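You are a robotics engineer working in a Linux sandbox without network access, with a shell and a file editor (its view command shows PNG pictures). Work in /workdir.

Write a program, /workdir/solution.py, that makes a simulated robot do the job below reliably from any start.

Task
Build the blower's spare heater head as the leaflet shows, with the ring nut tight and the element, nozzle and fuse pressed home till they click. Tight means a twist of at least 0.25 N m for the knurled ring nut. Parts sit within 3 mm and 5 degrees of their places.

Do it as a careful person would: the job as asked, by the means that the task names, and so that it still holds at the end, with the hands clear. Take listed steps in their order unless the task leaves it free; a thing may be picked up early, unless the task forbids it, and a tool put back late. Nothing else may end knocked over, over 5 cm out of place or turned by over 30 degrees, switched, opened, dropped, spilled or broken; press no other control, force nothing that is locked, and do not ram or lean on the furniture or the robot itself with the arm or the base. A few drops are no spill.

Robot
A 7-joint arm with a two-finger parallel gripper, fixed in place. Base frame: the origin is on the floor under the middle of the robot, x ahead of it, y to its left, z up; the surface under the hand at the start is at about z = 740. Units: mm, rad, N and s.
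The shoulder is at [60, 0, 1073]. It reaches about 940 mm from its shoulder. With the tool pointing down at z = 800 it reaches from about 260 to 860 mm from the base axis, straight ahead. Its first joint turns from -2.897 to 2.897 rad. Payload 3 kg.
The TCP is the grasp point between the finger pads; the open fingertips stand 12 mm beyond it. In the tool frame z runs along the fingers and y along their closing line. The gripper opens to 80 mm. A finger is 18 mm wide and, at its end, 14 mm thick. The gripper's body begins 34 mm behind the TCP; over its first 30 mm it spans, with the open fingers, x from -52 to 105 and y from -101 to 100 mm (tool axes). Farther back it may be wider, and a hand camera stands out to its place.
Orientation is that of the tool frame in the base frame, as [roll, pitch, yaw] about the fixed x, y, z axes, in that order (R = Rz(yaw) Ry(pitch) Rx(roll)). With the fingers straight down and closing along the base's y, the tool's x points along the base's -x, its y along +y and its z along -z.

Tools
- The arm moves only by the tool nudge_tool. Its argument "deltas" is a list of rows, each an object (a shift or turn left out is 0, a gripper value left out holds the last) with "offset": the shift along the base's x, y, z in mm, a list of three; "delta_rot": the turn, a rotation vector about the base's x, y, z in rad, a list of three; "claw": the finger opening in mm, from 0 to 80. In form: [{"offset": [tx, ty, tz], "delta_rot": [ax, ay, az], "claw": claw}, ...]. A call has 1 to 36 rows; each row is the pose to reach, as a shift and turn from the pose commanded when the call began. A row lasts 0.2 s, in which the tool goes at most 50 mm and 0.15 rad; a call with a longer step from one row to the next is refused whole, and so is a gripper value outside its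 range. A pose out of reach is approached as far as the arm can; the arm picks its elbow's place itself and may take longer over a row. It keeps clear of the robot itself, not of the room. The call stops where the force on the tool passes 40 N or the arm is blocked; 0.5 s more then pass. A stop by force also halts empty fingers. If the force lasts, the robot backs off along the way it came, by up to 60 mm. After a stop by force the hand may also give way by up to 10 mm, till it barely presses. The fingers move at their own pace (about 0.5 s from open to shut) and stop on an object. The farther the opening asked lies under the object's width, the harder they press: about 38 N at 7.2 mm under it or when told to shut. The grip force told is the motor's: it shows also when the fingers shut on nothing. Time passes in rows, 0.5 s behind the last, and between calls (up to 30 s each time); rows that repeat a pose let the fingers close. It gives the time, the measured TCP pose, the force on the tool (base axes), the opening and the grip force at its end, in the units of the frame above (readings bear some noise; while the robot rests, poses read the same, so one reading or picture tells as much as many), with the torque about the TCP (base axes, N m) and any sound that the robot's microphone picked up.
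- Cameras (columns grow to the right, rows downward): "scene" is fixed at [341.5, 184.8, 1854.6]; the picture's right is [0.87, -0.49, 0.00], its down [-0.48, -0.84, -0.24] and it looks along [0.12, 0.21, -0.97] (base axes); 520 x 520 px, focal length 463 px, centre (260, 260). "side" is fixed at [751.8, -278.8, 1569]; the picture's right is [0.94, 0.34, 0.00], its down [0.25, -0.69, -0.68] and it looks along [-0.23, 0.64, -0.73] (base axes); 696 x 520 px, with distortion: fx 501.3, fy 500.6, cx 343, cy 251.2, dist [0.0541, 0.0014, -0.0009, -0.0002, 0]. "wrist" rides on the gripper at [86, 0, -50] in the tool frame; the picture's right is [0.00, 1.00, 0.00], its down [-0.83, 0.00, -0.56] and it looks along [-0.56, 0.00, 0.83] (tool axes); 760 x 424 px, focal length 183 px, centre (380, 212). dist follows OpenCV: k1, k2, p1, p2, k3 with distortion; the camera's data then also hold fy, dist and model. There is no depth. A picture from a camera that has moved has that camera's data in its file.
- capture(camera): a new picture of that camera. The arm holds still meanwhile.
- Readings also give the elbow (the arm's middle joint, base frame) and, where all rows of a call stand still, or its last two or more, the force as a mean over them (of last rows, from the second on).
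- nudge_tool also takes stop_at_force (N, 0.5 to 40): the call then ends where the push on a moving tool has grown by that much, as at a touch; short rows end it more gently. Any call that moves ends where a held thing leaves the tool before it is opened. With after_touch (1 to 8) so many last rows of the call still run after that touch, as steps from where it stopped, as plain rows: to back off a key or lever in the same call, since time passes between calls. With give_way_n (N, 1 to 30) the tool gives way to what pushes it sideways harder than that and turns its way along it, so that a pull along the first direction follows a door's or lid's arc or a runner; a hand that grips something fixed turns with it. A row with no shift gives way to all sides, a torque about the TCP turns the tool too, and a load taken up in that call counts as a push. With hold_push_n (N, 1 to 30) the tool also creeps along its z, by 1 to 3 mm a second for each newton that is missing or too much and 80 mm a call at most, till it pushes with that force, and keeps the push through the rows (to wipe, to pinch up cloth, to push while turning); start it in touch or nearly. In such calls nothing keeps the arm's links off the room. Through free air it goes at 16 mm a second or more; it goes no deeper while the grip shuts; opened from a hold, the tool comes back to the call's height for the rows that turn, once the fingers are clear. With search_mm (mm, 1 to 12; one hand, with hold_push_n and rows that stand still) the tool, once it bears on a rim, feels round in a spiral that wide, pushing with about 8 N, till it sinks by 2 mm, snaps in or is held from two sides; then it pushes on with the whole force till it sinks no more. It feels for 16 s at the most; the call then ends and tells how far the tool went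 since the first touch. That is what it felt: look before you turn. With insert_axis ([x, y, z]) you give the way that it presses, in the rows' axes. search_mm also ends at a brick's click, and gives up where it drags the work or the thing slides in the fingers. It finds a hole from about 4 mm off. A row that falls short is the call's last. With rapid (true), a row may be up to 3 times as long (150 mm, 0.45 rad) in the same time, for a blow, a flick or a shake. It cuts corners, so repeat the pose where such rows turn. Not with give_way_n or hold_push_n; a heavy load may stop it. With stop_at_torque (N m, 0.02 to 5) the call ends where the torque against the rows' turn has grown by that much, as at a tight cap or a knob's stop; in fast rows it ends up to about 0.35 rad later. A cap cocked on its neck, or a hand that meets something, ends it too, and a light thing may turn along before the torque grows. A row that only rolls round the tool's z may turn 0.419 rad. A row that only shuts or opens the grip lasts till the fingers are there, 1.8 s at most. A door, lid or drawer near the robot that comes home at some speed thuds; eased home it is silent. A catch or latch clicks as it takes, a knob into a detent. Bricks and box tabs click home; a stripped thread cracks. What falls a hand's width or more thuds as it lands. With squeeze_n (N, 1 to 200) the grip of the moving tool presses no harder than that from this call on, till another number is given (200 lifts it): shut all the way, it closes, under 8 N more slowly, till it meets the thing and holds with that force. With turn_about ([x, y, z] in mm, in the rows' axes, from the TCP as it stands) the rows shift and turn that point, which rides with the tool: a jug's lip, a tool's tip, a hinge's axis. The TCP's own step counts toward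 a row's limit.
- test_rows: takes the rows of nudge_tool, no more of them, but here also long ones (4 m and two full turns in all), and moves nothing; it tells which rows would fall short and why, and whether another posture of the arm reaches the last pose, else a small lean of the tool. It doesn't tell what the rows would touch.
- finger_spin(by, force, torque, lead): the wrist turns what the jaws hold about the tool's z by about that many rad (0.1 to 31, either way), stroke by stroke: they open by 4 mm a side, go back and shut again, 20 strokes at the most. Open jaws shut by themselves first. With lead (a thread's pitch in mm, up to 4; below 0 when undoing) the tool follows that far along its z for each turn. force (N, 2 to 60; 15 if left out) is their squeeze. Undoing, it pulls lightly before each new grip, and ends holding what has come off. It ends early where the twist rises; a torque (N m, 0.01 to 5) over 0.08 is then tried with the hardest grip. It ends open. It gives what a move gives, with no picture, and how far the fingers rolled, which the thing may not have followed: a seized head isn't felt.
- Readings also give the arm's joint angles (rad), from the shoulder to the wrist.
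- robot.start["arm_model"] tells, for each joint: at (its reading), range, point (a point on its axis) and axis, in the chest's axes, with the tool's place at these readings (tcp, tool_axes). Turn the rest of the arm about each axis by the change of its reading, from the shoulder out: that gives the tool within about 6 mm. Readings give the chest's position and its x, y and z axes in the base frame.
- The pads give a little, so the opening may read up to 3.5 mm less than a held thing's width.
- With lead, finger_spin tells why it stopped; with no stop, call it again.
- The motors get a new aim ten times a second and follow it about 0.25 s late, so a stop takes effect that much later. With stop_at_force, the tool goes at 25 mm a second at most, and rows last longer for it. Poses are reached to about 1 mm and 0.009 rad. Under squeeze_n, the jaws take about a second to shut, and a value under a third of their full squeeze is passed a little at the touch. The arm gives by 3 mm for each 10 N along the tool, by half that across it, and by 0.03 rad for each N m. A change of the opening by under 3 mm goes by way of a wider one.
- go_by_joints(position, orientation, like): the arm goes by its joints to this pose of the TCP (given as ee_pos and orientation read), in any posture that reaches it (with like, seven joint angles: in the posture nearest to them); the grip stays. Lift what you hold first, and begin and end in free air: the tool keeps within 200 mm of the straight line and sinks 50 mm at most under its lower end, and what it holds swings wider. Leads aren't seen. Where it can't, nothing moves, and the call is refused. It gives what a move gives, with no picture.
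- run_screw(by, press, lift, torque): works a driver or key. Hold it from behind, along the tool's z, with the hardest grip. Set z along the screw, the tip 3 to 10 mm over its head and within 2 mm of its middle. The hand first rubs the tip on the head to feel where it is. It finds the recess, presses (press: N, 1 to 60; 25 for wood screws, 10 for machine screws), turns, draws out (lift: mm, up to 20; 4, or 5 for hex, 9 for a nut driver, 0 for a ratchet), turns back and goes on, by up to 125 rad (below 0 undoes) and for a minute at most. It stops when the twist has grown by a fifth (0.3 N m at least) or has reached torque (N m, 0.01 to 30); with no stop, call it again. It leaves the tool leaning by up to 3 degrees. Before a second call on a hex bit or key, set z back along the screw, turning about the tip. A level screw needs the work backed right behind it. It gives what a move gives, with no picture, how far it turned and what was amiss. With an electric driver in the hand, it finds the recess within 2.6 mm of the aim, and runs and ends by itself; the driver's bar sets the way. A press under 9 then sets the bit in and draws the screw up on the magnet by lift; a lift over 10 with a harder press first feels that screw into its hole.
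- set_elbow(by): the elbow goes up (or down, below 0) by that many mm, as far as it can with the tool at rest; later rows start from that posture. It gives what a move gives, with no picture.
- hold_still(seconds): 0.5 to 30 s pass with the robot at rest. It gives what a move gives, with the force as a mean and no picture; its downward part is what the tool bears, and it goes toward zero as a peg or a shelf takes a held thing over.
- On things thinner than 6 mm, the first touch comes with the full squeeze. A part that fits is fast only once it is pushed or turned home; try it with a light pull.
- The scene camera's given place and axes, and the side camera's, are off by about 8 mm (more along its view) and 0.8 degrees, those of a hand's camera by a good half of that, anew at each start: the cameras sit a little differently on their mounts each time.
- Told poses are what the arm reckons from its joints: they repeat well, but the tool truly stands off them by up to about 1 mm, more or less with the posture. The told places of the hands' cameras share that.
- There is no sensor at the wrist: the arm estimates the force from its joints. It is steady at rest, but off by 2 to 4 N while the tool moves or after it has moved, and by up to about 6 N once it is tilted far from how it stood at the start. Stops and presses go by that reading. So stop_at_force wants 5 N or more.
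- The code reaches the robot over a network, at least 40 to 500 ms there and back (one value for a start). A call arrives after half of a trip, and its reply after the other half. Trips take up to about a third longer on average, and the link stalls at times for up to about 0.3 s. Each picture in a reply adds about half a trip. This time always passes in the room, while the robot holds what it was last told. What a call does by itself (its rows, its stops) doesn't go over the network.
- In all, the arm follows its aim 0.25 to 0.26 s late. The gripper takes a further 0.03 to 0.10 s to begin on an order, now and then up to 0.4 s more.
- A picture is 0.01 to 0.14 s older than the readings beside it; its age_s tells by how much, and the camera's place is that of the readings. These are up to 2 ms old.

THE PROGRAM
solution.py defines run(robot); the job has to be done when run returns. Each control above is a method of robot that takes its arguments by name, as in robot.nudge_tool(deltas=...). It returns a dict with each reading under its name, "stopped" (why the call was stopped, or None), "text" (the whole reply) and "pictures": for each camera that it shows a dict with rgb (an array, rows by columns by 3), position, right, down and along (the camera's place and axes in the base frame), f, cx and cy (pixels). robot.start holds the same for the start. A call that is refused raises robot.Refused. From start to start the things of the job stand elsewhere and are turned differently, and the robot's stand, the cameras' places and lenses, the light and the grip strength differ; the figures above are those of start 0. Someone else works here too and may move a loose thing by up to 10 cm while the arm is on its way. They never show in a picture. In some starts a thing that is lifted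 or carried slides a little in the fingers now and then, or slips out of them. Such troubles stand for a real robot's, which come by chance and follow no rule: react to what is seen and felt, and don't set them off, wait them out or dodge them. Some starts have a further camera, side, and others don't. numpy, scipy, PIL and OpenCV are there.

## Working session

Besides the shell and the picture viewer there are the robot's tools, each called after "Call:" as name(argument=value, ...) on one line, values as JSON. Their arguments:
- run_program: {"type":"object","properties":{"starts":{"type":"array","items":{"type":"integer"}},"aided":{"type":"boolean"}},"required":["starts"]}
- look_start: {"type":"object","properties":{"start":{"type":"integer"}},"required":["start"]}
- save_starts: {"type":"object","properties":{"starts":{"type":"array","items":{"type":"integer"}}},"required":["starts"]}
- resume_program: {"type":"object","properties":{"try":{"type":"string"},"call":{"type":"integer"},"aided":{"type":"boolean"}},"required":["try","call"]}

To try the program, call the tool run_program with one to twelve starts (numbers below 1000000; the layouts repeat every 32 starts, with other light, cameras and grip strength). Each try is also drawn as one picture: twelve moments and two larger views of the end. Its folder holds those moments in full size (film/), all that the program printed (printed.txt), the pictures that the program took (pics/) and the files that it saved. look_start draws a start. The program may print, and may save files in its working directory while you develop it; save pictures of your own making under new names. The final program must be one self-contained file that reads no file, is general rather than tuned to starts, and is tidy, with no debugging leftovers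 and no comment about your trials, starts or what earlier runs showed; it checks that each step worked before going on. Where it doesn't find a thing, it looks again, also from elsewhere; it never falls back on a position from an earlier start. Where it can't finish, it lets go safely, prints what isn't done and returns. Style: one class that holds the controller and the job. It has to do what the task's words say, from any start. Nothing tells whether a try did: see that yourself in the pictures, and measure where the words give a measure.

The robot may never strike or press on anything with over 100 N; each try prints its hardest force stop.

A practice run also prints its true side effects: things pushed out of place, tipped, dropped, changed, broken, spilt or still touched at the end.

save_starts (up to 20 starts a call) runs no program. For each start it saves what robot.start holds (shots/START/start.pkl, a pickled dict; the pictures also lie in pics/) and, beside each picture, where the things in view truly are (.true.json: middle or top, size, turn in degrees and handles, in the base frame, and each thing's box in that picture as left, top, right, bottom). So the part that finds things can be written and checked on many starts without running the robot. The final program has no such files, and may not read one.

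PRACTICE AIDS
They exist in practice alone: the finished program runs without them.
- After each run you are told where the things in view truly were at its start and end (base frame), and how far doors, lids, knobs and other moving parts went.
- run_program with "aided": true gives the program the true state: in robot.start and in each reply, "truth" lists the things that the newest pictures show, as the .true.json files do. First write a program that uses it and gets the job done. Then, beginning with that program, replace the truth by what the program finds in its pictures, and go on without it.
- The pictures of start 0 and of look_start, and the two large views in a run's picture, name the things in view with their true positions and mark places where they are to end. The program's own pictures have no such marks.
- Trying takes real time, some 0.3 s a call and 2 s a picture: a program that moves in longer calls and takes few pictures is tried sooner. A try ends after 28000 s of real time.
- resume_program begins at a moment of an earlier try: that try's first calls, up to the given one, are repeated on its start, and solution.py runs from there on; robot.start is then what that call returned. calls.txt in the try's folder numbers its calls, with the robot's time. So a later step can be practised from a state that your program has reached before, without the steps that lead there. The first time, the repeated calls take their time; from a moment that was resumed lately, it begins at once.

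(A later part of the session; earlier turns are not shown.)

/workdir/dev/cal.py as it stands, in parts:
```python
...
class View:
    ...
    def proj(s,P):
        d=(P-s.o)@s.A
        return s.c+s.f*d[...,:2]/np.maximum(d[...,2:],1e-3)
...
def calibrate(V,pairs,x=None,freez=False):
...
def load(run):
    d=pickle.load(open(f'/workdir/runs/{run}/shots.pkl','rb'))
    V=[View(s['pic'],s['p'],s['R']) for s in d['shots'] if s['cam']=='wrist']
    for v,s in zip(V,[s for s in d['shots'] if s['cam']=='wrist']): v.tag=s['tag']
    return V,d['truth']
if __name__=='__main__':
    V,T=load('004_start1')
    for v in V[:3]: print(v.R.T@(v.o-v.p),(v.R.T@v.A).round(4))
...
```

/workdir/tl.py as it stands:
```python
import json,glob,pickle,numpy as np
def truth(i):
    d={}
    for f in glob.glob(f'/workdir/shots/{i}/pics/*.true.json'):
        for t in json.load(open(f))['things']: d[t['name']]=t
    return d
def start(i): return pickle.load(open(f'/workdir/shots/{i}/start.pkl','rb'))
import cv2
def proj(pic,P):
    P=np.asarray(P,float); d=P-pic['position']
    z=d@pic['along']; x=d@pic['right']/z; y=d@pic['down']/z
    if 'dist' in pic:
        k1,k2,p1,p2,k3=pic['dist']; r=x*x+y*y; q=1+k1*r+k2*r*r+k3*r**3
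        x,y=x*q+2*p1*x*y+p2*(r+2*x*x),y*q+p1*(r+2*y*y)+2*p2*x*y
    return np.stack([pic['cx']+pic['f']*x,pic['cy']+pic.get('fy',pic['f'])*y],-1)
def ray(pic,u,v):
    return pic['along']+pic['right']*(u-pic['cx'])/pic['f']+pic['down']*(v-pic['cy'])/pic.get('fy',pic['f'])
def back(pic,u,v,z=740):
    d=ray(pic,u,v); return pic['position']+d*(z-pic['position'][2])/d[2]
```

```bash
cd /workdir; head -c 3500 runs/006_start8/printed.txt
```

```text
{'stopped': None, 'text': 'would fall short: row 2, 3 (row 2: the arm is stretched; short by 305.0 mm and 0.0 rad; another posture of the arm reaches the last pose)', 'would fall short': 'row 2, 3 (row 2: the arm is stretched; short by 305.0 mm and 0.0 rad; another posture of the arm reaches the last pose)', 'truth': [{'name': 'heater housing', 'centre': [668.0, -2.0, 778.0], 'size': [150.0, 130.0, 76.0], 'yaw': -126.0, 'tilt': 0, 'foot_top_z': [740.0, 816.0]}, {'name': 'mica sleeve', 'centre': [479.0, 282.0, 785.0], 'size': [33.0, 33.0, 91.0], 'yaw': -99.0, 'tilt': 0, 'foot_top_z': [740.0, 831.0]}, {'name': 'diffuser disc', 'centre': [448.0, 216.0, 746.0], 'size': [32.0, 32.0, 12.0], 'yaw': -123.0, 'tilt': 0, 'foot_top_z': [740.0, 752.0]}, {'name': 'ribbed guard', 'centre': [479.0, -199.0, 800.0], 'size': [49.0, 49.0, 121.0], 'yaw': 18.0, 'tilt': 0, 'foot_top_z': [740.0, 861.0]}, {'name': 'heating element', 'centre': [665.0, 186.0, 810.0], 'size': [26.0, 26.0, 118.0], 'yaw': -98.0, 'tilt': 0, 'foot_top_z': [751.0, 869.0]}, {'name': 'knurled ring nut', 'centre': [451.0, -512.0, 750.0], 'size': [58.0, 58.0, 21.0], 'yaw': 72.0, 'tilt': 0, 'foot_top_z': [740.0, 761.0]}, {'name': 'copper nozzle', 'centre': [772.0, -270.0, 766.0], 'size': [47.0, 47.0, 52.0], 'yaw': -80.0, 'tilt': 0, 'foot_top_z': [740.0, 792.0]}, {'name': 'thermal fuse',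 'centre': [682.0, -169.0, 760.0], 'size': [16.0, 16.0, 40.0], 'yaw': 24.0, 'tilt': 0, 'foot_top_z': [740.0, 780.0]}, {'name': 'element board', 'centre': [628.0, 242.0, 757.0], 'size': [200.0, 180.0, 35.0], 'yaw': -98.0, 'tilt': 0, 'foot_top_z': [740.0, 775.0]}], 'pictures': {}}
 t 2.2 p [449.7 100.  999.4] err [-0.3  0.  -0.6] [-0.     0.002 -0.   ] F [-1.6, -0.3, 2.1] T [-0.03, 0.11, 0.06] w 79.9 g 0.0
   >> ['mean force: [-1.5, -0.84, 1.99]']
 t 3.3 p [449.7 100.2 999.5] err [-0.3  0.2 -0.5] [0. 0. 0.] F [-1.7, -0.9, 1.9] T [0.0, 0.08, 0.02] w 79.9 g 0.1
   >> ['mean force: [-1.72, -0.92, 2.0]']
 t 4.3 p [449.7 100.2 999.5] err [-0.3  0.2 -0.5] [0. 0. 0.] F [-1.8, -0.9, 1.9] T [0.0, 0.11, 0.05] w 79.9 g 0.0
   >> ['mean force: [-2.12, -0.93, 1.68]']
 t 5.4 p [449.7 100.2 999.5] err [-0.3  0.2 -0.5] [0. 0. 0.] F [-2.0, -0.9, 1.6] T [0.0, 0.07, 0.04] w 79.9 g 0.0
   >> ['mean force: [-2.07, -1.14, 1.67]']
 t 6.4 p [449.7 100.2 999.5] err [-0.3  0.2 -0.5] [0. 0. 0.] F [-2.3, -1.4, 1.9] T [0.03, 0.07, 0.02] w 79.9 g 0.0
   >> ['mean force: [-2.43, -1.23, 1.51]']
   >> ['mean force: [-2.9, -1.49, -0.29]']
housing t 12.5 p [704.6  15.8 849.1] err [-0.1 -0.2  0.1] [0.001 0.    0.001] F [-3.1, -1.4, -0.5] T [0.17, 0.01, 0.05] w 79.9 g 0.1
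   >> ['mean force: [-2.34, 0.18, 0.84]']
housing t 19.6 p [681.3  49.9 848.9] err [-0.5  0.3 -0.1] [-0.001 -0.001  0.001] F [-2.4, -0.3, 0.7] T [-0.01, -0.1, -0.02] w 79.9 g 0.0
   >> ['mean force: [-1.74, -0.28, 0.39]']
housing t 28.5 p [681.5 -17.3 849.3] err [-0.3  0.2  0.3] [-0.002 -0.    -0.003] F [-1.6, 0.2, 0.2] T [0.01, -0.1, 0.08] w 79.9 g 0.0
   >> ['out of reach, approached as far as the arm can: row 13 (row 13: joint 7 at its end (1 is at the shoulder); short by 2.0 mm and 0.105 rad)']
   >> ['mean force: [-2.89, -0.69, 0.83]']
housing t 37.6 p [667.   16.5 848.7] err [ 13.3 -32.2  -0.3] [2.000e-03 1.000e-03 1.509e+00] F [-3.0, -1.0, 1.1] T [-0.05, -0.36, 0.03] w 79.9 g 0.1
   >> ['out of reach, approached as far as the arm can: row 1 (row 1: joint 7 at its end (1 is at the shoulder); short by 7.0 mm and 0.122 rad)']
   >> ['mean force: [-0.63, -1.3, -0.22]']
housing
```

```bash
cd /workdir; cat > dev/base.py <<'E'
import numpy as np, cv2, pickle, time
from scipy.spatial.transform import Rotation as Rot
DOWN=np.diag([-1.,1,-1])
def Rz(a): return Rot.from_rotvec([0,0,a]).as_matrix()
def rv(v): return Rot.from_rotvec(v).as_matrix()
def ori(az,pitch=0,roll=0): return Rz(az)@rv([0,-pitch,0])@Rz(roll)@DOWN
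def split(R,p):
    z=R[:,2]; ax=np.cross([0,0,-1.],z); n=np.linalg.norm(ax)
    sw=ax/max(n,1e-9)*np.arctan2(n,-z[2]); M=rv(-sw)@R@DOWN
    az=np.arctan2(p[1],p[0]-60); psi=np.arctan2(M[1,0],M[0,0])
    return sw,az+(psi-az+2.36)%(2*np.pi)-2.36
STD=('clock','ee_pos','orientation','wrist_force','ft_torque','width','gripper_force','joint angles','elbow','joints allow','chest ','mean force')
class B:
    def __init__(s,robot):
        s.r=robot; s.last=robot.start; s.truth={}
        s.take(robot.start); s.shots=[]; s.goal=s.p,s.R
    def take(s,o):
        if 'ee_pos' in o:
            s.last=o
            s.p=np.array(o['ee_pos'],float); s.R=Rot.from_euler('xyz',o['orientation']).as_matrix()
            ex=[l for l in o['text'].split('\n') if not l.startswith(STD)]
            if ex: print('   >>',ex)
        for t in o.get('truth',[]) or []: s.truth[t['name'].split()[-1]]=t
        return o
    def rows(s,p,R,step=40,turn=0.12):
        d=np.array(p)-s.p; s0,a0=split(s.R,s.p); s1,a1=split(R,p)
        n=int(max(1,np.ceil(np.linalg.norm(d)/step),np.ceil((np.linalg.norm(s1-s0)+abs(a1-a0))/turn)))
        return [dict(offset=(d*t).tolist(),delta_rot=Rot.from_matrix(rv(s0+(s1-s0)*t)@Rz(a0+(a1-a0)*t)@DOWN@s.R.T).as_rotvec().tolist()) for t in np.arange(1,n+1)/n]
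    def go(s,p,R=None,claw=None,step=40,turn=0.12,hold=2,**kw):
        R=s.R if R is None else R; p=np.array(p,float); s.goal=p,R
        for _ in range(4):
            rows=s.rows(p,R,step,turn); rows+= [dict(rows[-1]) for _ in range(hold)]
            if claw is not None:
                for r in rows: r['claw']=claw
            o=s.take(s.r.nudge_tool(deltas=rows[:36],**kw))
            if len(rows)<=36 or o['stopped']: break
        return o
    def rel(s,d=(0,0,0),w=(0,0,0),n=1,hold=0,claw=None,**kw):
        rows=[dict(offset=(np.array(d)*k/n).tolist(),delta_rot=(np.array(w)*k/n).tolist()) for k in list(range(1,n+1))+[n]*hold]
        if claw is not None:
            for r in rows: r['claw']=claw
        return s.take(s.r.nudge_tool(deltas=rows,**kw))
    def grip(s,w,n=2,**kw): return s.take(s.r.nudge_tool(deltas=[dict(claw=w)]*n,**kw))
    def still(s,t=0.6): return s.take(s.r.hold_still(seconds=t))
    def cap(s,cam='wrist',tag=''):
        o=s.take(s.r.capture(camera=cam)); pic=o['pictures'][cam]
        s.shots.append(dict(pic=pic,p=s.p.copy(),R=s.R.copy(),tag=tag,cam=cam,width=s.last.get('width')))
        return pic
    def save(s): pickle.dump(dict(shots=s.shots,truth=s.truth),open('shots.pkl','wb'))
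    def tr(s,*names):
        for n in names: t=s.truth[n]; print('     T',n,t['centre'],'yaw',t['yaw'],'tilt',t['tilt'],t['foot_top_z'])
    def show(s,tag=''):
        o=s.last
        print(tag,'t',o.get('clock'),'p',np.round(s.p,1),'err',np.round(s.p-s.goal[0],1),np.round(Rot.from_matrix(s.R@s.goal[1].T).as_rotvec(),3),'F',o.get('wrist_force'),'T',o.get('ft_torque'),'w',o.get('width'),'g',o.get('gripper_force'))
E
cat > dev/e3.py <<'E'
def run(robot):
    b=B(robot)
    T=dict(b.truth)
    b.go([450,100,1000])
    H=np.array(T['housing']['centre'])+Rz(np.radians(T['housing']['yaw']))@[-15,-10,0]
    def view(c,az,pitch,dist,cz,tag,up=True):
        R=ori(az,pitch)
        cam=np.array([c[0]-dist*np.cos(az),c[1]-dist*np.sin(az),cz])
        p=cam-R@[86,0,-51]
        if up:
            b.go([b.p[0],b.p[1],max(b.p[2],930)],hold=0)
            b.go([p[0],p[1],max(p[2],930)],R,hold=0)
        b.go(p,R,hold=4); b.show(tag); b.cap(tag=tag)
    for az in (-1.2,0,1.2,2.2): view(H,az,0,40,905,'housing',az==-1.2)
    view(H,0,0.0,0,900,'housing',False)
    for az in (0,-0.6,0.9): view(H,az,0.85,125,815,'housing')
    for n,az,ls in [('guard',-1.2,[(0.8,120,830),(0,30,935)]),('nut',-1.0,[(0.7,95,780),(0,30,825)]),('nozzle',-0.3,[(0.8,90,785),(0,20,870)]),('fuse',-0.1,[(0.7,80,780)]),
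        ('disc',0.8,[(0.5,75,785),(0,20,820)]),('sleeve',0.8,[(0.7,115,810),(0,20,905)]),('element',0.2,[(0.8,120,830),(0,10,945),(0,60,940)])]:
        for pitch,dist,cz in ls: view(T[n]['centre'],az,pitch,dist,cz,n)
    b.go([500,0,1000],ori(0,1.57)); b.cap('side'); b.cap('scene'); b.show(); print(b.last['joint angles'])
    b.save()
E
cat dev/base.py dev/e3.py > solution.py
```

```text
(no output)
```

Call:
run_program(starts=[8], aided=true)

```text
start 8: the program ran to its end; ended at 123 s after 84 calls; force stops 2, the hardest at 40 N; side effects: none; picture: runs/007_start8/film.png
truly, at the start (base frame, mm): heater housing middle [668.0, -2.0, 778.0], turned -126.0 degrees; mica sleeve middle [479.0, 282.0, 785.0], turned -99.0 degrees; diffuser disc middle [448.0, 216.0, 746.0], turned -123.0 degrees; ribbed guard middle [479.0, -199.0, 800.0], turned 18.0 degrees; heating element middle [665.0, 186.0, 810.0], turned -98.0 degrees; knurled ring nut middle [451.0, -512.0, 750.0], turned 72.0 degrees; copper nozzle middle [772.0, -270.0, 766.0], turned -80.0 degrees; thermal fuse middle [682.0, -169.0, 760.0], turned 24.0 degrees; element board middle [628.0, 242.0, 757.0], turned -98.0 degrees
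truly, at the end (base frame, mm): heater housing middle [590.0, 2.0, 778.0], turned -120.0 degrees; mica sleeve middle [479.0, 282.0, 785.0], turned -99.0 degrees; diffuser disc middle [448.0, 216.0, 746.0], turned -123.0 degrees; ribbed guard middle [479.0, -198.0, 800.0], turned 18.0 degrees; heating element middle [665.0, 186.0, 810.0], turned -98.0 degrees; knurled ring nut middle [451.0, -512.0, 750.0], turned 72.0 degrees; copper nozzle middle [772.0, -270.0, 766.0], turned -80.0 degrees; thermal fuse middle [682.0, -169.0, 760.0], turned 24.0 degrees; element board middle [628.0, 242.0, 757.0], turned -98.0 degrees; heater leaflet middle [929.0, 195.0, 873.0], turned -90.0 degrees
   >> ['the forearm leant on something, up to 13 N', 'stops so far: 1, the hardest at 40 N']
   >> ['stops so far: 1, the hardest at 40 N']
   >> ['stops so far: 1, the hardest at 40 N']
disc t 91.3 p [465.8 234.1 781.4] err [ 0.4  0.2 -0.1] [0.003 0.004 0.005] F [-1.7, 0.3, -1.2] T [0.04, -0.09, 0.07] w 79.9 g 0.1
   >> ['stops so far: 1, the hardest at 40 N']
   >> ['stops so far: 1, the hardest at 40 N']
   >> ['stops so far: 2, the hardest at 40 N', 'stopped in row 5: the force on the tool passed its limit at 40 N (the readings are from after the stop); the commanded pose is now the measured one']
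disc t 95.7 p [494.4 263.2 843.1] err [ 0.4 -0.1 74.1] [ 0.003 -0.     0.003] F [-1.2, -1.1, 0.9] T [0.32, -0.08, 0.02] w 79.9 g 0.0
   >> ['stops so far: 2, the hardest at 40 N']
   >> ['stops so far: 2, the hardest at 40 N']
   >> ['stops so far: 2, the hardest at 40 N']
sleeve t 100.8 p [467.4 270.7 826.4] err [-0.2  0.4  0. ] [0.    0.003 0.002] F [-1.8, 1.8, -2.6] T [0.2, -0.27, -0.27] w 79.9 g 0.0
   >> ['stops so far: 2, the hardest at 40 N']
   >> ['stops so far: 2, the hardest at 40 N']
   >> ['stops so far: 2, the hardest at 40 N']
sleeve t 105.5 p [525.2 328.9 854.1] err [ 0.2 -0.4  0.1] [-0.002 -0.01  -0.007] F [-1.3, -1.1, 0.4] T [0.05, -0.12, -0.05] w 79.9 g 0.0
   >> ['stops so far: 2, the hardest at 40 N']
   >> ['stops so far: 2, the hardest at 40 N']
   >> ['stops so far: 2, the hardest at 40 N']
element t 111.5 p [641.7 182.2 856.2] err [-0.3  0.9  0. ] [-0.002  0.004 -0.001] F [-1.6, 0.0, -1.2] T [0.1, -0.06, 0.0] w 79.9 g 0.1
   >> ['stops so far: 2, the hardest at 40 N']
   >> ['stops so far: 2, the hardest at 40 N']
   >> ['stops so far: 2, the hardest at 40 N']
element t 116.2 p [739.8 200.6 894. ] err [ 0.3 -0.5  0. ] [-0.     0.002  0.006] F [-1.8, 0.1, 0.5] T [-0.15, 0.02, -0.02] w 79.9 g 0.1
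   >> ['stops so far: 2, the hardest at 40 N']
   >> ['stops so far: 2, the hardest at 40 N']
   >> ['stops so far: 2, the hardest at 40 N']
element t 119.8 p [690.9 191.4 889.2] err [0.4 0.2 0.2] [ 0.     0.002 -0.002] F [-0.9, -0.2, 0.7] T [0.02, -0.14, -0.13] w 79.9 g 0.0
   >> ['out of reach, approached as far as the arm can: row 13 (row 13: joint 5, 7 at its end (1 is at the shoulder); short by 20.0 mm and 0.122 rad)', 'stops so far: 2, the hardest at 40 N']
 t 123.1 p [538.2  39.3 979.5] err [ 38.2  39.3 -20.5] [-0.041  0.326  0.002] F [-3.1, -0.3, -1.2] T [0.06, -0.04, 0.07] w 79.9 g 0.1
[1.354, -0.86, -1.466, 2.77, -2.854, 0.843, 2.07]
```

```bash
cd /workdir; head -c 2200 runs/007_start8/printed.txt; python3 -c "
import pickle,cv2,numpy as np
d=pickle.load(open('runs/007_start8/shots.pkl','rb'))
S=[s for s in d['shots'] if s['cam']=='wrist']
ims=[s['pic']['rgb'][:330,210:550,::-1] for s in S]; ims+=[ims[0]*0]*(24-len(ims))
cv2.imwrite(f'v/a.png',np.vstack([np.hstack(ims[r*6:r*6+6]) for r in range(4)]))
"
```

```text
housing t 7.5 p [684.2 -27.1 854.2] err [-1.2 -0.2  0.2] [-0.005 -0.006  0.   ] F [-1.8, -0.3, -1.3] T [0.26, -0.1, -0.07] w 79.9 g 0.0
housing t 11.3 p [714.6  15.7 853.8] err [-0.1 -0.3 -0.2] [-0.004  0.002 -0.   ] F [-3.4, -2.5, -0.1] T [0.3, -0.03, -0.04] w 79.9 g 0.0
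housing t 15.0 p [685.9  59.5 854.2] err [0.5 0.6 0.2] [ 0.001  0.003 -0.001] F [-1.8, -0.1, -1.2] T [-0.01, -0.05, -0.13] w 79.9 g 0.0
housing t 18.2 p [642.   53.4 854.5] err [0.3 0.2 0.5] [ 0.003 -0.     0.003] F [-2.8, -0.8, 0.6] T [0.19, -0.2, 0.0] w 79.9 g 0.1
housing t 23.5 p [754.4  15.7 848.5] err [-0.3 -0.3 -0.5] [-0.002  0.005 -0.001] F [-1.3, -1.8, 0.5] T [0.26, 0.16, 0.03] w 79.9 g 0.1
   >> ['out of reach, approached as far as the arm can: row 1 (row 1: joint 6 at its end (1 is at the shoulder); short by 23.0 mm and 0.0 rad)']
housing t 27.8 p [639.4  15.5 924.7] err [ 0.6 -0.5 78.7] [-0.     0.002  0.003] F [-1.4, 0.3, -2.2] T [0.12, -0.22, 0.21] w 79.9 g 0.0
housing t 33.2 p [644.1  33.1 845.6] err [ 0.1  0.2 -0.4] [-0.003  0.002  0.001] F [-2.0, -1.8, -1.5] T [0.01, 0.14, 0.04] w 79.9 g 0.0
housing t 43.1 p [649.9  -7.7 846.5] err [-0.2 -0.3  0.5] [-0.     0.003 -0.001] F [-2.2, 0.7, -2.1] T [0.08, -0.07, -0.22] w 79.9 g 0.1
guard t 52.8 p [ 470.6 -177.1  856.3] err [ 0.1 -0.   0.1] [-0.003  0.005  0.001] F [-3.2, -1.6, 0.3] T [-0.08, -0.24, 0.19] w 79.9 g 0.0
guard t 57.5 p [ 499.1 -251.9  884.6] err [-0.2 -0.7  0.6] [-0.     0.006 -0.008] F [-1.4, -0.3, 1.0] T [-0.09, -0.04, 0.02] w 79.9 g 0.1
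nut t 62.9 p [ 451.8 -514.8  796.5] err [-1.2  0.3  0.1] [ 0.001  0.002 -0.003] F [-1.4, -2.0, -0.4] T [0.14, -0.06, 0.01] w 79.9 g 0.0
nut t 68.3 p [ 480.5 -560.   773.3] err [-0.8 -0.9 -0.7] [-0.003 -0.004 -0.001] F [-2.5, 0.0, 0.6] T [-0.1, -0.23, -0.01] w 79.9 g 0.0
nozzle t 74.8 p [ 778.3 -271.1  811.3] err [0.1 0.8 0.1] [ 0.006 -0.001  0.001] F [-2.2, -1.2, -0.5] T [0.13, 0.14, 0.05] w 79.9 g 0.0
   >> ['out of reach, approached as far as the arm can: row 7 (row 7: the arm is stretched; short by 7.0 mm and 0.087 rad)']
   >> ['out of reach, approached as far as the arm can: row 1 (row 1: the arm is stretched; short by 12.0 mm and 0.017 rad)']
nozzle t 79.8 p [ 827.9 -287.3  904.2]
```

View /workdir/v/a.png

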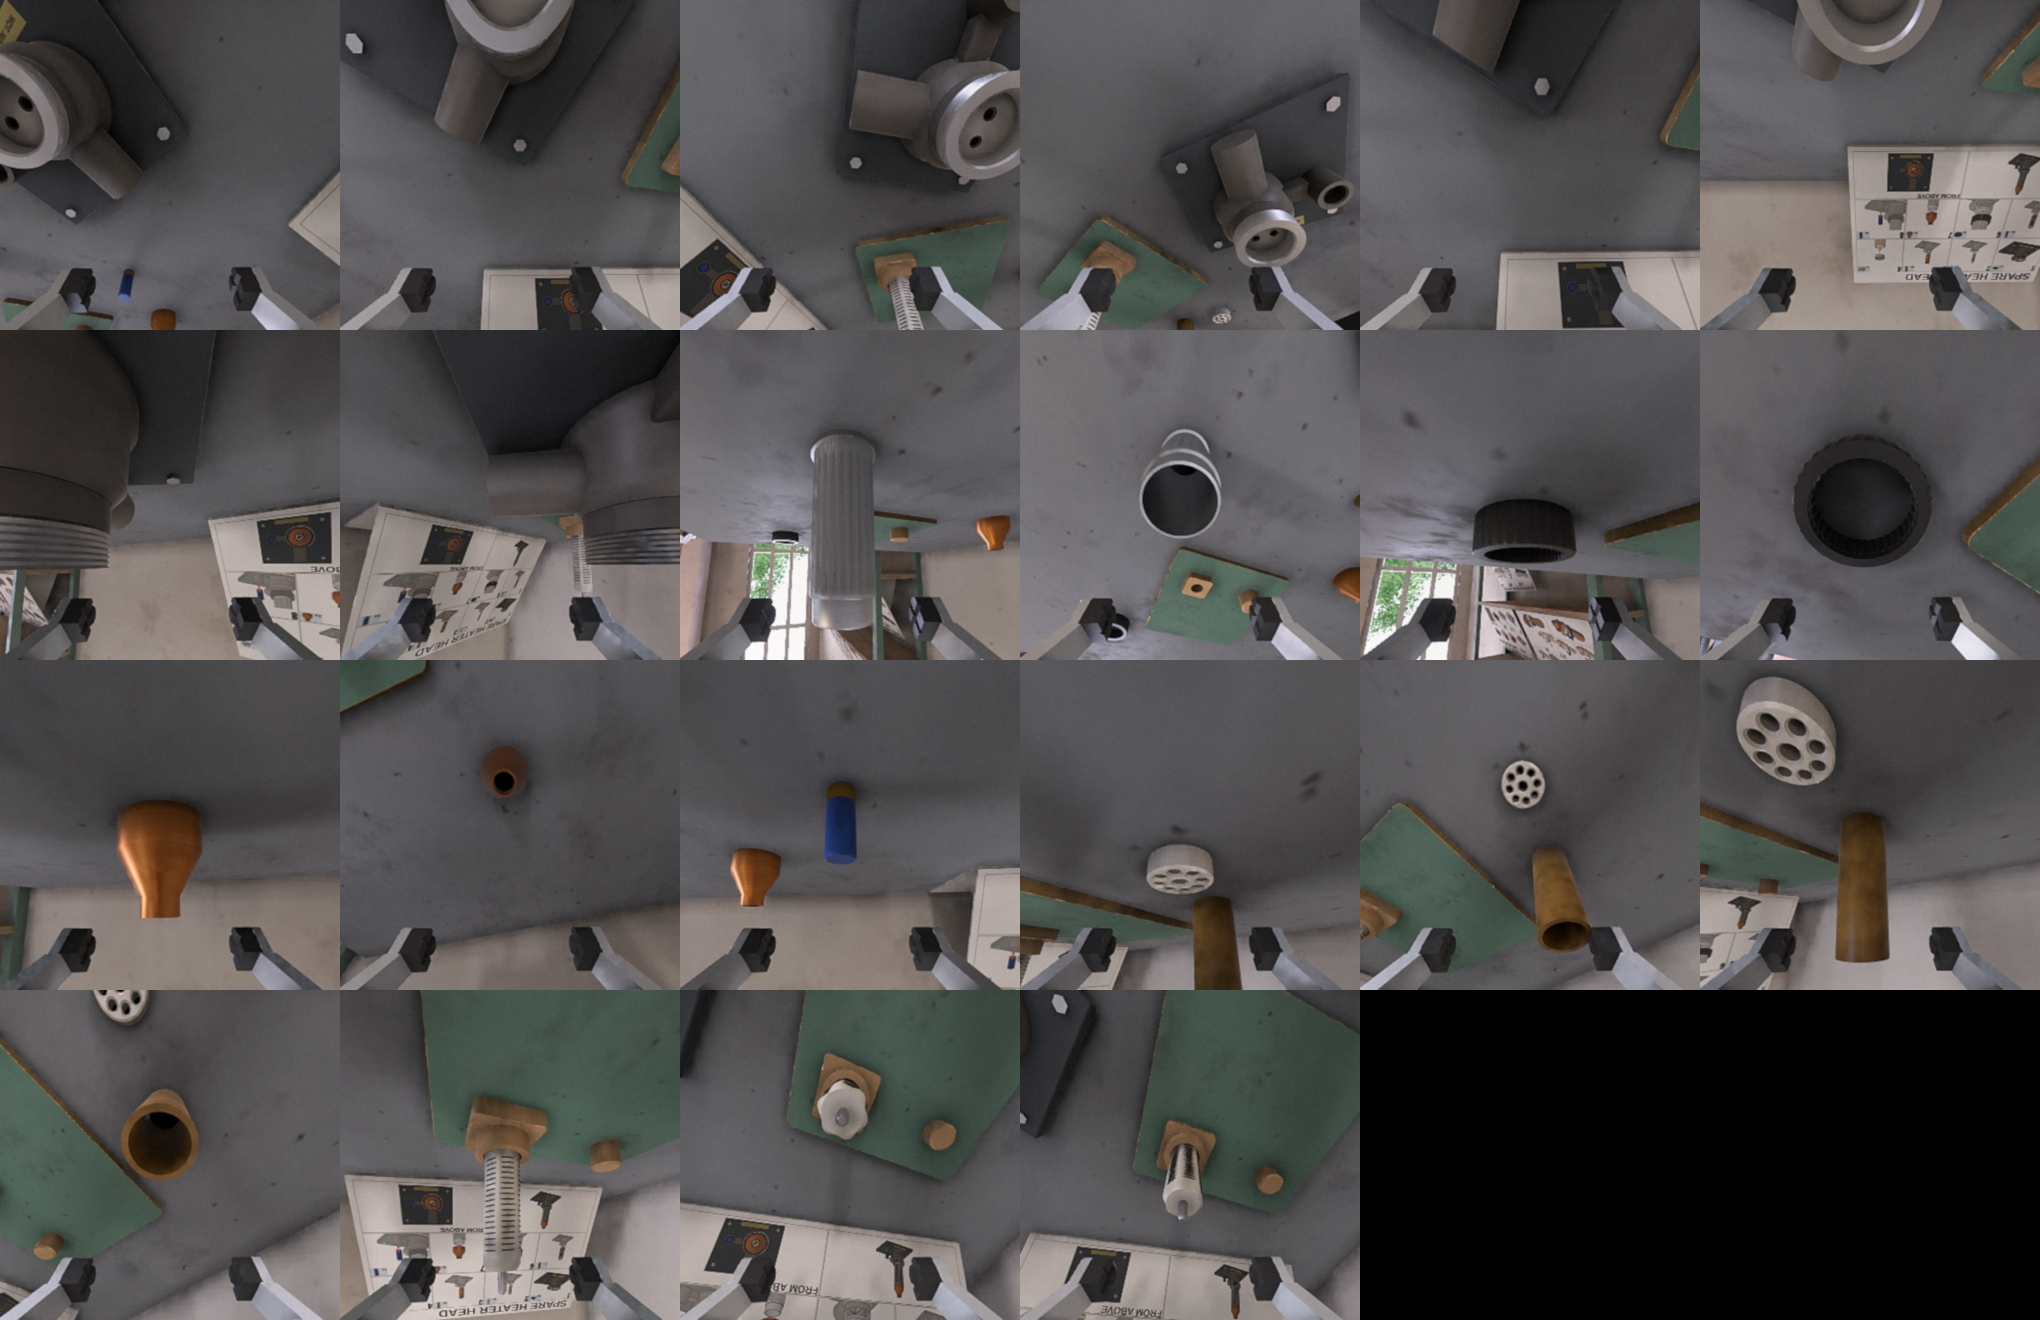

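```bash
cd /workdir; sed -n 20,32p runs/007_start8/printed.txt | cut -c1-250; cat > dev/m1.py <<'E'
from cal import *
V,T=load('007_start8')
for i,v in enumerate(V): print(i,v.tag,v.o.round(1),(v.R.T@(v.o-v.p)).round(1))
x=calibrate(V,list(itertools.combinations([0,1,2,3,4],2))+[(8,9),(10,11),(9,11),(12,13),(9,13),(15,16),(16,18)])
np.save('/workdir/dev/x007.npy',x)
def side(v,c,w,z0,z1,k=8):
    d=np.r_[c[:2],0]-np.r_[v.o[:2],0]; d/=np.linalg.norm(d); u=np.array([-d[1],d[0],0])
    U,Z=np.meshgrid(np.arange(-w,w,1/k),np.arange(z1,z0,-1/k))
    uv=v.proj(np.r_[c[:2],0]+U[...,None]*u+Z[...,None]*[0,0,1]).astype(np.float32)
    im=cv2.remap(v.rgb[:,:,::-1].copy(),uv[...,0],uv[...,1],cv2.INTER_CUBIC)
    im=(255*(im/255.)**0.7).astype(np.uint8)
    for z in range(740,z1,10): cv2.line(im,(0,int((z1-z)*k)),(25,int((z1-z)*k)),(0,255,255)); cv2.putText(im,str(z-740),(0,int((z1-z)*k)-3),0,0.45,(0,255,255))
    for r in range(-30,31,10): cv2.line(im,(int((w+r)*k),0),(int((w+r)*k),20),(0,255,255))
    return im
ims=[side(V[i],np.array(T[n]['centre']),w,725,880,6) for i,n,w in [(8,'guard',32),(10,'nut',36),(12,'nozzle',30),(14,'fuse',18),(17,'sleeve',24),(19,'element',26)]]
cv2.imwrite('/workdir/v/a.png',np.hstack(ims))
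E
cd dev; python3 m1.py
```

```text
   >> ['the forearm leant on something, up to 13 N', 'stops so far: 1, the hardest at 40 N']
   >> ['stops so far: 1, the hardest at 40 N']
   >> ['stops so far: 1, the hardest at 40 N']
disc t 91.3 p [465.8 234.1 781.4] err [ 0.4  0.2 -0.1] [0.003 0.004 0.005] F [-1.7, 0.3, -1.2] T [0.04, -0.09, 0.07] w 79.9 g 0.1
   >> ['stops so far: 1, the hardest at 40 N']
   >> ['stops so far: 1, the hardest at 40 N']
   >> ['stops so far: 2, the hardest at 40 N', 'stopped in row 5: the force on the tool passed its limit at 40 N (the readings are from after the stop); the commanded pose is now the measured one']
disc t 95.7 p [494.4 263.2 843.1] err [ 0.4 -0.1 74.1] [ 0.003 -0.     0.003] F [-1.2, -1.1, 0.9] T [0.32, -0.08, 0.02] w 79.9 g 0.0
   >> ['stops so far: 2, the hardest at 40 N']
   >> ['stops so far: 2, the hardest at 40 N']
   >> ['stops so far: 2, the hardest at 40 N']
sleeve t 100.8 p [467.4 270.7 826.4] err [-0.2  0.4  0. ] [0.    0.003 0.002] F [-1.8, 1.8, -2.6] T [0.2, -0.27, -0.27] w 79.9 g 0.0
   >> ['stops so far: 2, the hardest at 40 N']
0 housing [652.6  54.3 905. ] [ 87.    0.3 -51.4]
1 housing [628.4  16.8 905.4] [ 86.3   0.9 -51.4]
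2 housing [654.8 -20.1 905.4] [ 85.5   0.2 -51.2]
3 housing [692.9 -15.3 905.7] [ 85.4  -0.6 -51.4]
4 housing [668.2  16.7 900.6] [ 86.5   0.9 -51.7]
5 housing [544.7  16.5 894.1] [ 85.6   1.3 -50.8]
6 housing [565.6  87.5 815.2] [ 85.9   0.8 -51.7]
7 housing [590.9 -80.8 816. ] [ 85.    0.6 -50.3]
8 guard [435.3 -86.5 830.2] [ 86.4   0.2 -51.7]
9 guard [ 468.6 -170.2  936.1] [ 87.3   0.2 -51.3]
10 nut [ 398.9 -430.9  780.3] [ 86.4   0.6 -51.3]
11 nut [ 433.8 -486.1  824.1] [ 87.2   0.7 -51.2]
12 nozzle [ 686.3 -241.6  785.3] [ 86.    0.9 -51.1]
13 nozzle [ 741.8 -260.7  949.6] [ 86.7   0.4 -51.6]
14 fuse [ 605.7 -160.5  808.8] [ 85.8   0.9 -51. ]
15 disc [396.4 163.4 785.5] [ 85.    1.1 -51. ]
16 disc [434.5 202.1 894.3] [ 85.5   0.7 -51.4]
17 sleeve [399.2 201.2 810.3] [ 84.9   0.6 -50.2]
18 sleeve [464.  268.5 904.9] [ 85.7   0.7 -51.2]
19 element [547.4 163.9 830.9] [ 85.3   0.8 -50.9]
20 element [655.2 183.9 945.6] [ 86.3   0.9 -51.4]
21 element [606.4 175.4 940.5] [ 86.1   0.9 -51.1]
n 551 med 1.08 inl 0.41 [ 4.26 -1.39 -6.11] [-0.26  0.4   0.27] 0.0
n 430 med 0.58 inl 0.55 [ 4.42 -1.4  -6.93] [-0.33  0.36  0.3 ] 0.0
```

View /workdir/v/a.png

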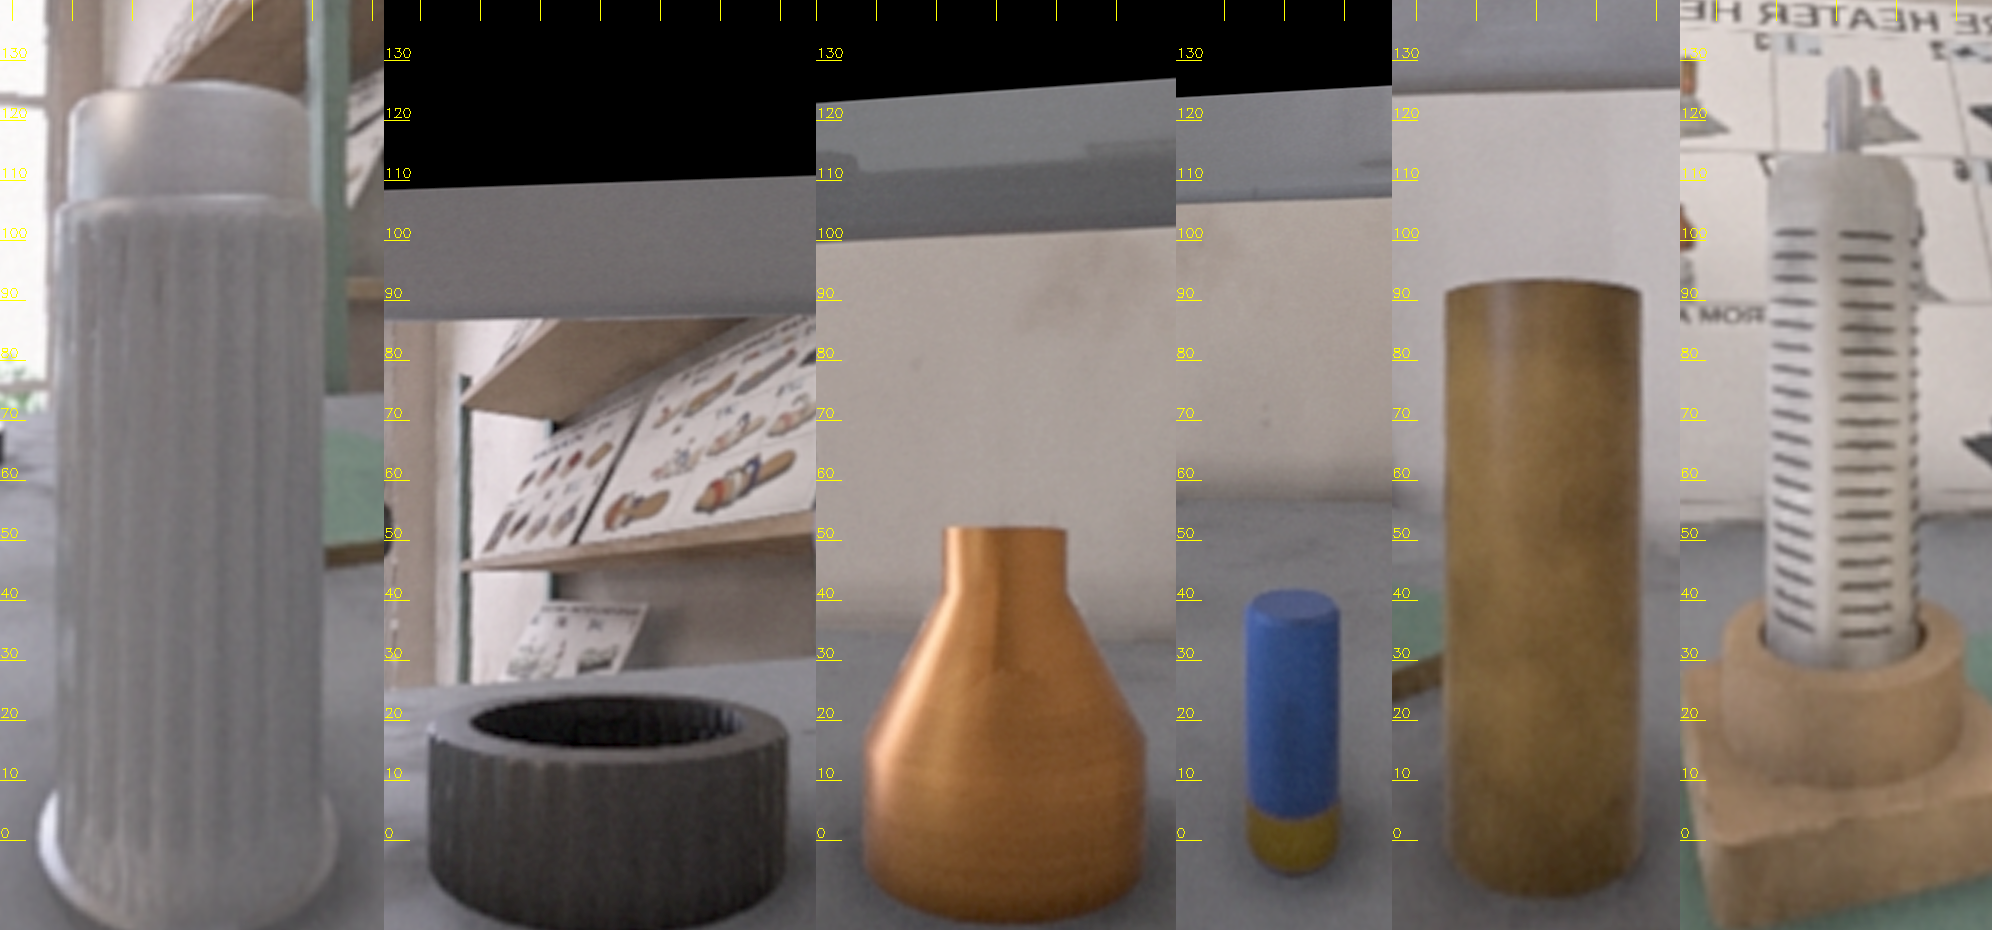

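```bash
cd /workdir/dev; python3 -c "
from cal import *
import sys; sys.path.insert(0,'..')
from tl import start
def rel(pic,p,R):
    v=View(pic); M=R.T@v.A0; N=np.array([[0,-.8269,-.5624],[1,0,0],[0,-.5624,.8269]])
    return (R.T@(v.o-p)).round(2),(Rot.from_matrix(M@N.T).as_rotvec()*1000).round(1)
for i in range(10):
    s=start(i); print(i,*rel(s['pictures']['wrist'],np.array(s['ee_pos']),Rot.from_euler('xyz',s['orientation']).as_matrix()), s['pictures']['wrist']['age_s'])
d=pickle.load(open('../runs/007_start8/shots.pkl','rb'))
for s in d['shots'][:22]: print(s['tag'],*rel(s['pic'],s['p'],s['R']),s['pic']['age_s'])
"; cat ../runs/007_start8/pics/0*7_wrist.json | head -3
```

```text
0 [ 85.7    0.52 -51.  ] [ 0.1 -0.6 -2. ] 0.021
1 [ 85.6    0.75 -51.2 ] [-0.8  0.5 -0.1] 0.106
2 [ 85.5   -0.77 -51.4 ] [-0.7  1.  -1.5] 0.052
3 [ 85.3    0.36 -51.1 ] [ 1.5 -0.2 -0.5] 0.096
4 [ 87.     0.61 -51.17] [0.4 0.6 0.8] 0.082
5 [ 87.1    0.67 -51.6 ] [1.4 0.7 1.5] 0.036
6 [ 85.3    0.57 -51.5 ] [-0.5  0.9  0.1] 0.046
7 [ 87.     0.28 -51.07] [1.2 0.  2.4] 0.032
8 [ 86.2    1.28 -51.3 ] [1.3 1.2 2.7] 0.08
9 [ 85.7   -0.93 -51.23] [-1.7 -1.1  0.8] 0.052
housing [ 86.96   0.26 -51.41] [ 1.6 -0.3  0.7] 0.077
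housing [ 86.3    0.88 -51.43] [-0.5  1.1  0.5] 0.076
housing [ 85.46   0.21 -51.2 ] [-0.4  0.5  1.1] 0.099
housing [ 85.4   -0.58 -51.37] [-1.   0.4  0.7] 0.096
housing [ 86.46   0.87 -51.67] [0.2 2.1 1.8] 0.102
housing [ 85.59   1.32 -50.78] [0.4 0.3 0.9] 0.091
housing [ 85.87   0.8  -51.69] [0.6 0.4 0.5] 0.098
housing [ 85.01   0.64 -50.27] [0.6 0.8 1. ] 0.101
guard [ 86.41   0.16 -51.66] [ 1.2 -0.3  0. ] 0.086
guard [ 87.31   0.23 -51.33] [0.2 0.1 1.5] 0.077
nut [ 86.4    0.58 -51.33] [1.4 0.1 0.9] 0.104
nut [ 87.16   0.66 -51.24] [1.5 0.9 0.6] 0.097
nozzle [ 86.01   0.89 -51.1 ] [-0.2  0.6  0.1] 0.096
nozzle [ 86.72   0.43 -51.59] [-0.1  0.8  1.4] 0.08
fuse [ 85.83   0.89 -50.99] [-0.4 -0.1  0.1] 0.082
disc [ 85.02   1.07 -51.  ] [1.2 0.4 1.7] 0.084
disc [ 85.46   0.7  -51.37] [0.2 0.4 1.6] 0.096
sleeve [ 84.95   0.64 -50.24] [-0.4  0.1  1.1] 0.095
sleeve [ 85.72   0.74 -51.24] [-1.   0.6  0.7] 0.076
element [ 85.28   0.78 -50.94] [0.3 2.  0. ] 0.089
element [ 86.33   0.94 -51.43] [-0.   0.4  1. ] 0.086
element [ 86.1    0.93 -51.13] [-0.1  1.2  1.5] 0.095
{"position": [668.2, 16.7, 900.6], "right": [0.0024, 1.0, -0.0018], "down": [0.8308, -0.001, 0.5565], "along": [0.5565, -0.0028, -0.8308], "f": 183.3, "cx": 380.0, "cy": 212.0, "age_s": 0.102}{"position": [435.3, -86.5, 830.2], "right": [0.932, 0.3624, -0.0061], "down": [0.0677, -0.1576, 0.9852], "along": [0.3561, -0.9186, -0.1714], "f": 183.3, "cx": 380.0, "cy": 212.0, "age_s": 0.086}{"position": [398.9, -430.9, 780.3], "right": [0.8437, 0.5367, -0.0018], "down": [0.1475, -0.2287, 0.9623], "along": [0.5161, -0.8121, -0.2721], "f": 183.3, "cx": 380.0, "cy": 212.0, "age_s": 0.104}{"position": [686.3, -241.6, 785.3], "right": [0.2949, 0.9555, 0.0061], "down": [0.1647, -0.0573, 0.9846], "along": [0.9412, -0.2894, -0.1742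], "f": 183.3, "cx": 380.0, "cy": 212.0, "age_s": 0.096}
```

```bash
cd /workdir/dev; cat > m2.py <<'E'
from cal import *
N=np.array([[0,-.8269,-.5624],[1,0,0],[0,-.5624,.8269]]); u,_,vt=np.linalg.svd(N); N=u@vt
for run,pairs in [('007_start8',list(itertools.combinations([0,1,2,3,4],2))),('007_start8',[(8,9),(10,11),(9,11),(12,13),(9,13),(15,16),(16,18)])]:
  for mode in 'ab':
    V,T=load(run)
    for v in V:
        d=v.o0-(v.p+v.R@[86.1,0,-51.25])
        if mode=='b': v.o0=v.p+v.R@[86.1,0,-51.25]; v.A0=v.R@N
        elif len(pairs)==10: print(v.p.round(0),d.round(2),(Rot.from_matrix(v.A0@(v.R@N).T).as_rotvec()*1000).round(1))
    print(mode); calibrate(V,pairs)
E
python3 m2.py
```

```text
[684. -27. 854.] [-0.07  0.9   0.15] [-0.9  1.4 -0.7]
[715.  16. 854.] [-0.2   0.88  0.18] [ 0.5  1.1 -0.5]
[686.  60. 854.] [ 0.04  0.67 -0.05] [-0.4  0.6 -1.1]
[642.  53. 854.] [0.06 0.91 0.12] [-0.9  0.6 -0.7]
[754.  16. 848.] [-0.36  0.87  0.42] [-0.2  2.1 -1.8]
[639.  16. 925.] [0.69 1.32 0.07] [ 0.5  0.3 -0.9]
[644.  33. 846.] [0.31 0.76 0.46] [ 0.2  0.3 -0.8]
[650.  -8. 846.] [0.41 1.53 0.17] [-0.4  0.8 -1.1]
[ 471. -177.  856.] [-0.04  0.53  0.06] [-0.5  0.7 -0.9]
[ 499. -252.  885.] [-0.22  1.21  0.08] [-0.   0.2 -1.5]
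[ 452. -515.  796.] [ 0.34  0.55 -0.13] [-0.2  0.5 -1.6]
[ 480. -560.  773.] [-0.02  1.25 -0.02] [-0.1  1.7 -0.6]
[ 778. -271.  811.] [ 0.42  0.8  -0.04] [0.4 0.5 0.1]
[ 828. -287.  904.] [-0.49  0.6   0.3 ] [ 0.4  0.7 -1.4]
[ 704. -171.  825.] [ 0.46  0.85 -0.03] [ 0.3 -0.1  0.2]
[466. 234. 781.] [-0.03  1.51  0.3 ] [-0.5  0.1 -2.1]
[494. 263. 843.] [-0.06  0.95  0.12] [-0.4  0.2 -1.6]
[467. 271. 826.] [ 0.6   1.55 -0.03] [ 0.6  0.8 -0.6]
[525. 329. 854.] [-0.26  0.79 -0.02] [ 0.3  1.1 -0.7]
[642. 182. 856.] [0.63 0.92 0.37] [-0.6  1.9 -0.2]
[740. 201. 894.] [-0.42  0.88  0.18] [-0.1  0.4 -1. ]
[691. 191. 889.] [-0.18  0.91 -0.12] [-0.1  1.2 -1.5]
a
n 336 med 1.05 inl 0.44 [ 4.26 -1.16 -6.28] [-0.21  0.51  0.05] -0.0
n 246 med 0.6 inl 0.54 [ 4.51 -1.17 -6.23] [-0.21  0.39  0.18] -0.0
b
n 322 med 1.04 inl 0.42 [ 4.27 -0.94 -7.75] [-0.25  0.52  0.  ] -0.0
n 242 med 0.53 inl 0.55 [ 4.57 -0.54 -8.37] [-0.22  0.4   0.1 ] 0.0
a
n 215 med 0.86 inl 0.45 [19.79  0.05 -5.51] [-0.11  0.69  0.4 ] 1.12
n 162 med 0.56 inl 0.57 [65.95 -0.75 -4.72] [-0.27  0.84  0.52] 0.64
b
n 193 med 0.71 inl 0.49 [-4.88 -0.65 -6.46] [-0.11  0.54  0.27] 0.0
n 159 med 0.44 inl 0.64 [ 8.07 -0.85 -6.56] [-0.16  0.46  0.29] -0.0
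```

```bash
cd /workdir/dev; cat > m3.py <<'E'
from cal import *
V,T=load('004_start1')
x=calibrate(V,list(itertools.combinations([0,1,2],2))+list(itertools.combinations([15,16,17],2)))
def Rz(a): return rv([0,0,a])
def top(v,c,yaw,z,w,k,g=0.7,t=10):
    U,W=np.meshgrid(np.arange(-w,w,1/k),np.arange(w,-w,-1/k))
    P=np.r_[c[:2],z]+np.stack([U,W,0*U],-1)@Rz(np.radians(yaw)).T
    uv=v.proj(P).astype(np.float32)
    im=cv2.remap(v.rgb[:,:,::-1].copy(),uv[...,0],uv[...,1],cv2.INTER_CUBIC)
    im=(255*(im/255.)**g).astype(np.uint8)
    for a in range(-(w//t)*t,w,t):
        for b in range(-(w//t)*t,w,t): cv2.circle(im,(int((w+a)*k),int((w-b)*k)),3 if a==b==0 else 1,(0,0,255) if a==0 or b==0 else (0,255,255),-1)
    cv2.putText(im,f'z{z}',(3,18),0,0.6,(0,255,0),2)
    return im
c=np.array(T['housing']['centre']); y=T['housing']['yaw']
r0=np.hstack([top(V[i],c,y,z,80,4) for i,z in [(0,752),(1,816),(1,786)]])
r1=np.hstack([top(V[i],c,y,z,80,4) for i,z in [(2,752),(2,804),(1,804)]])
r2=np.hstack([top(V[i],c,y,z,80,4) for i,z in [(6,786),(6,804),(8,804)]])
cv2.imwrite('/workdir/v/a.png',np.vstack([r0,r1,r2]))
E
python3 m3.py
```

```text
n 288 med 0.23 inl 0.75 [-1.69 -1.56 -4.36] [-0.18  0.28  0.  ] -0.0
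n 260 med 0.18 inl 0.86 [-1.77 -1.55 -4.37] [-0.17  0.31 -0.03] -0.0
```

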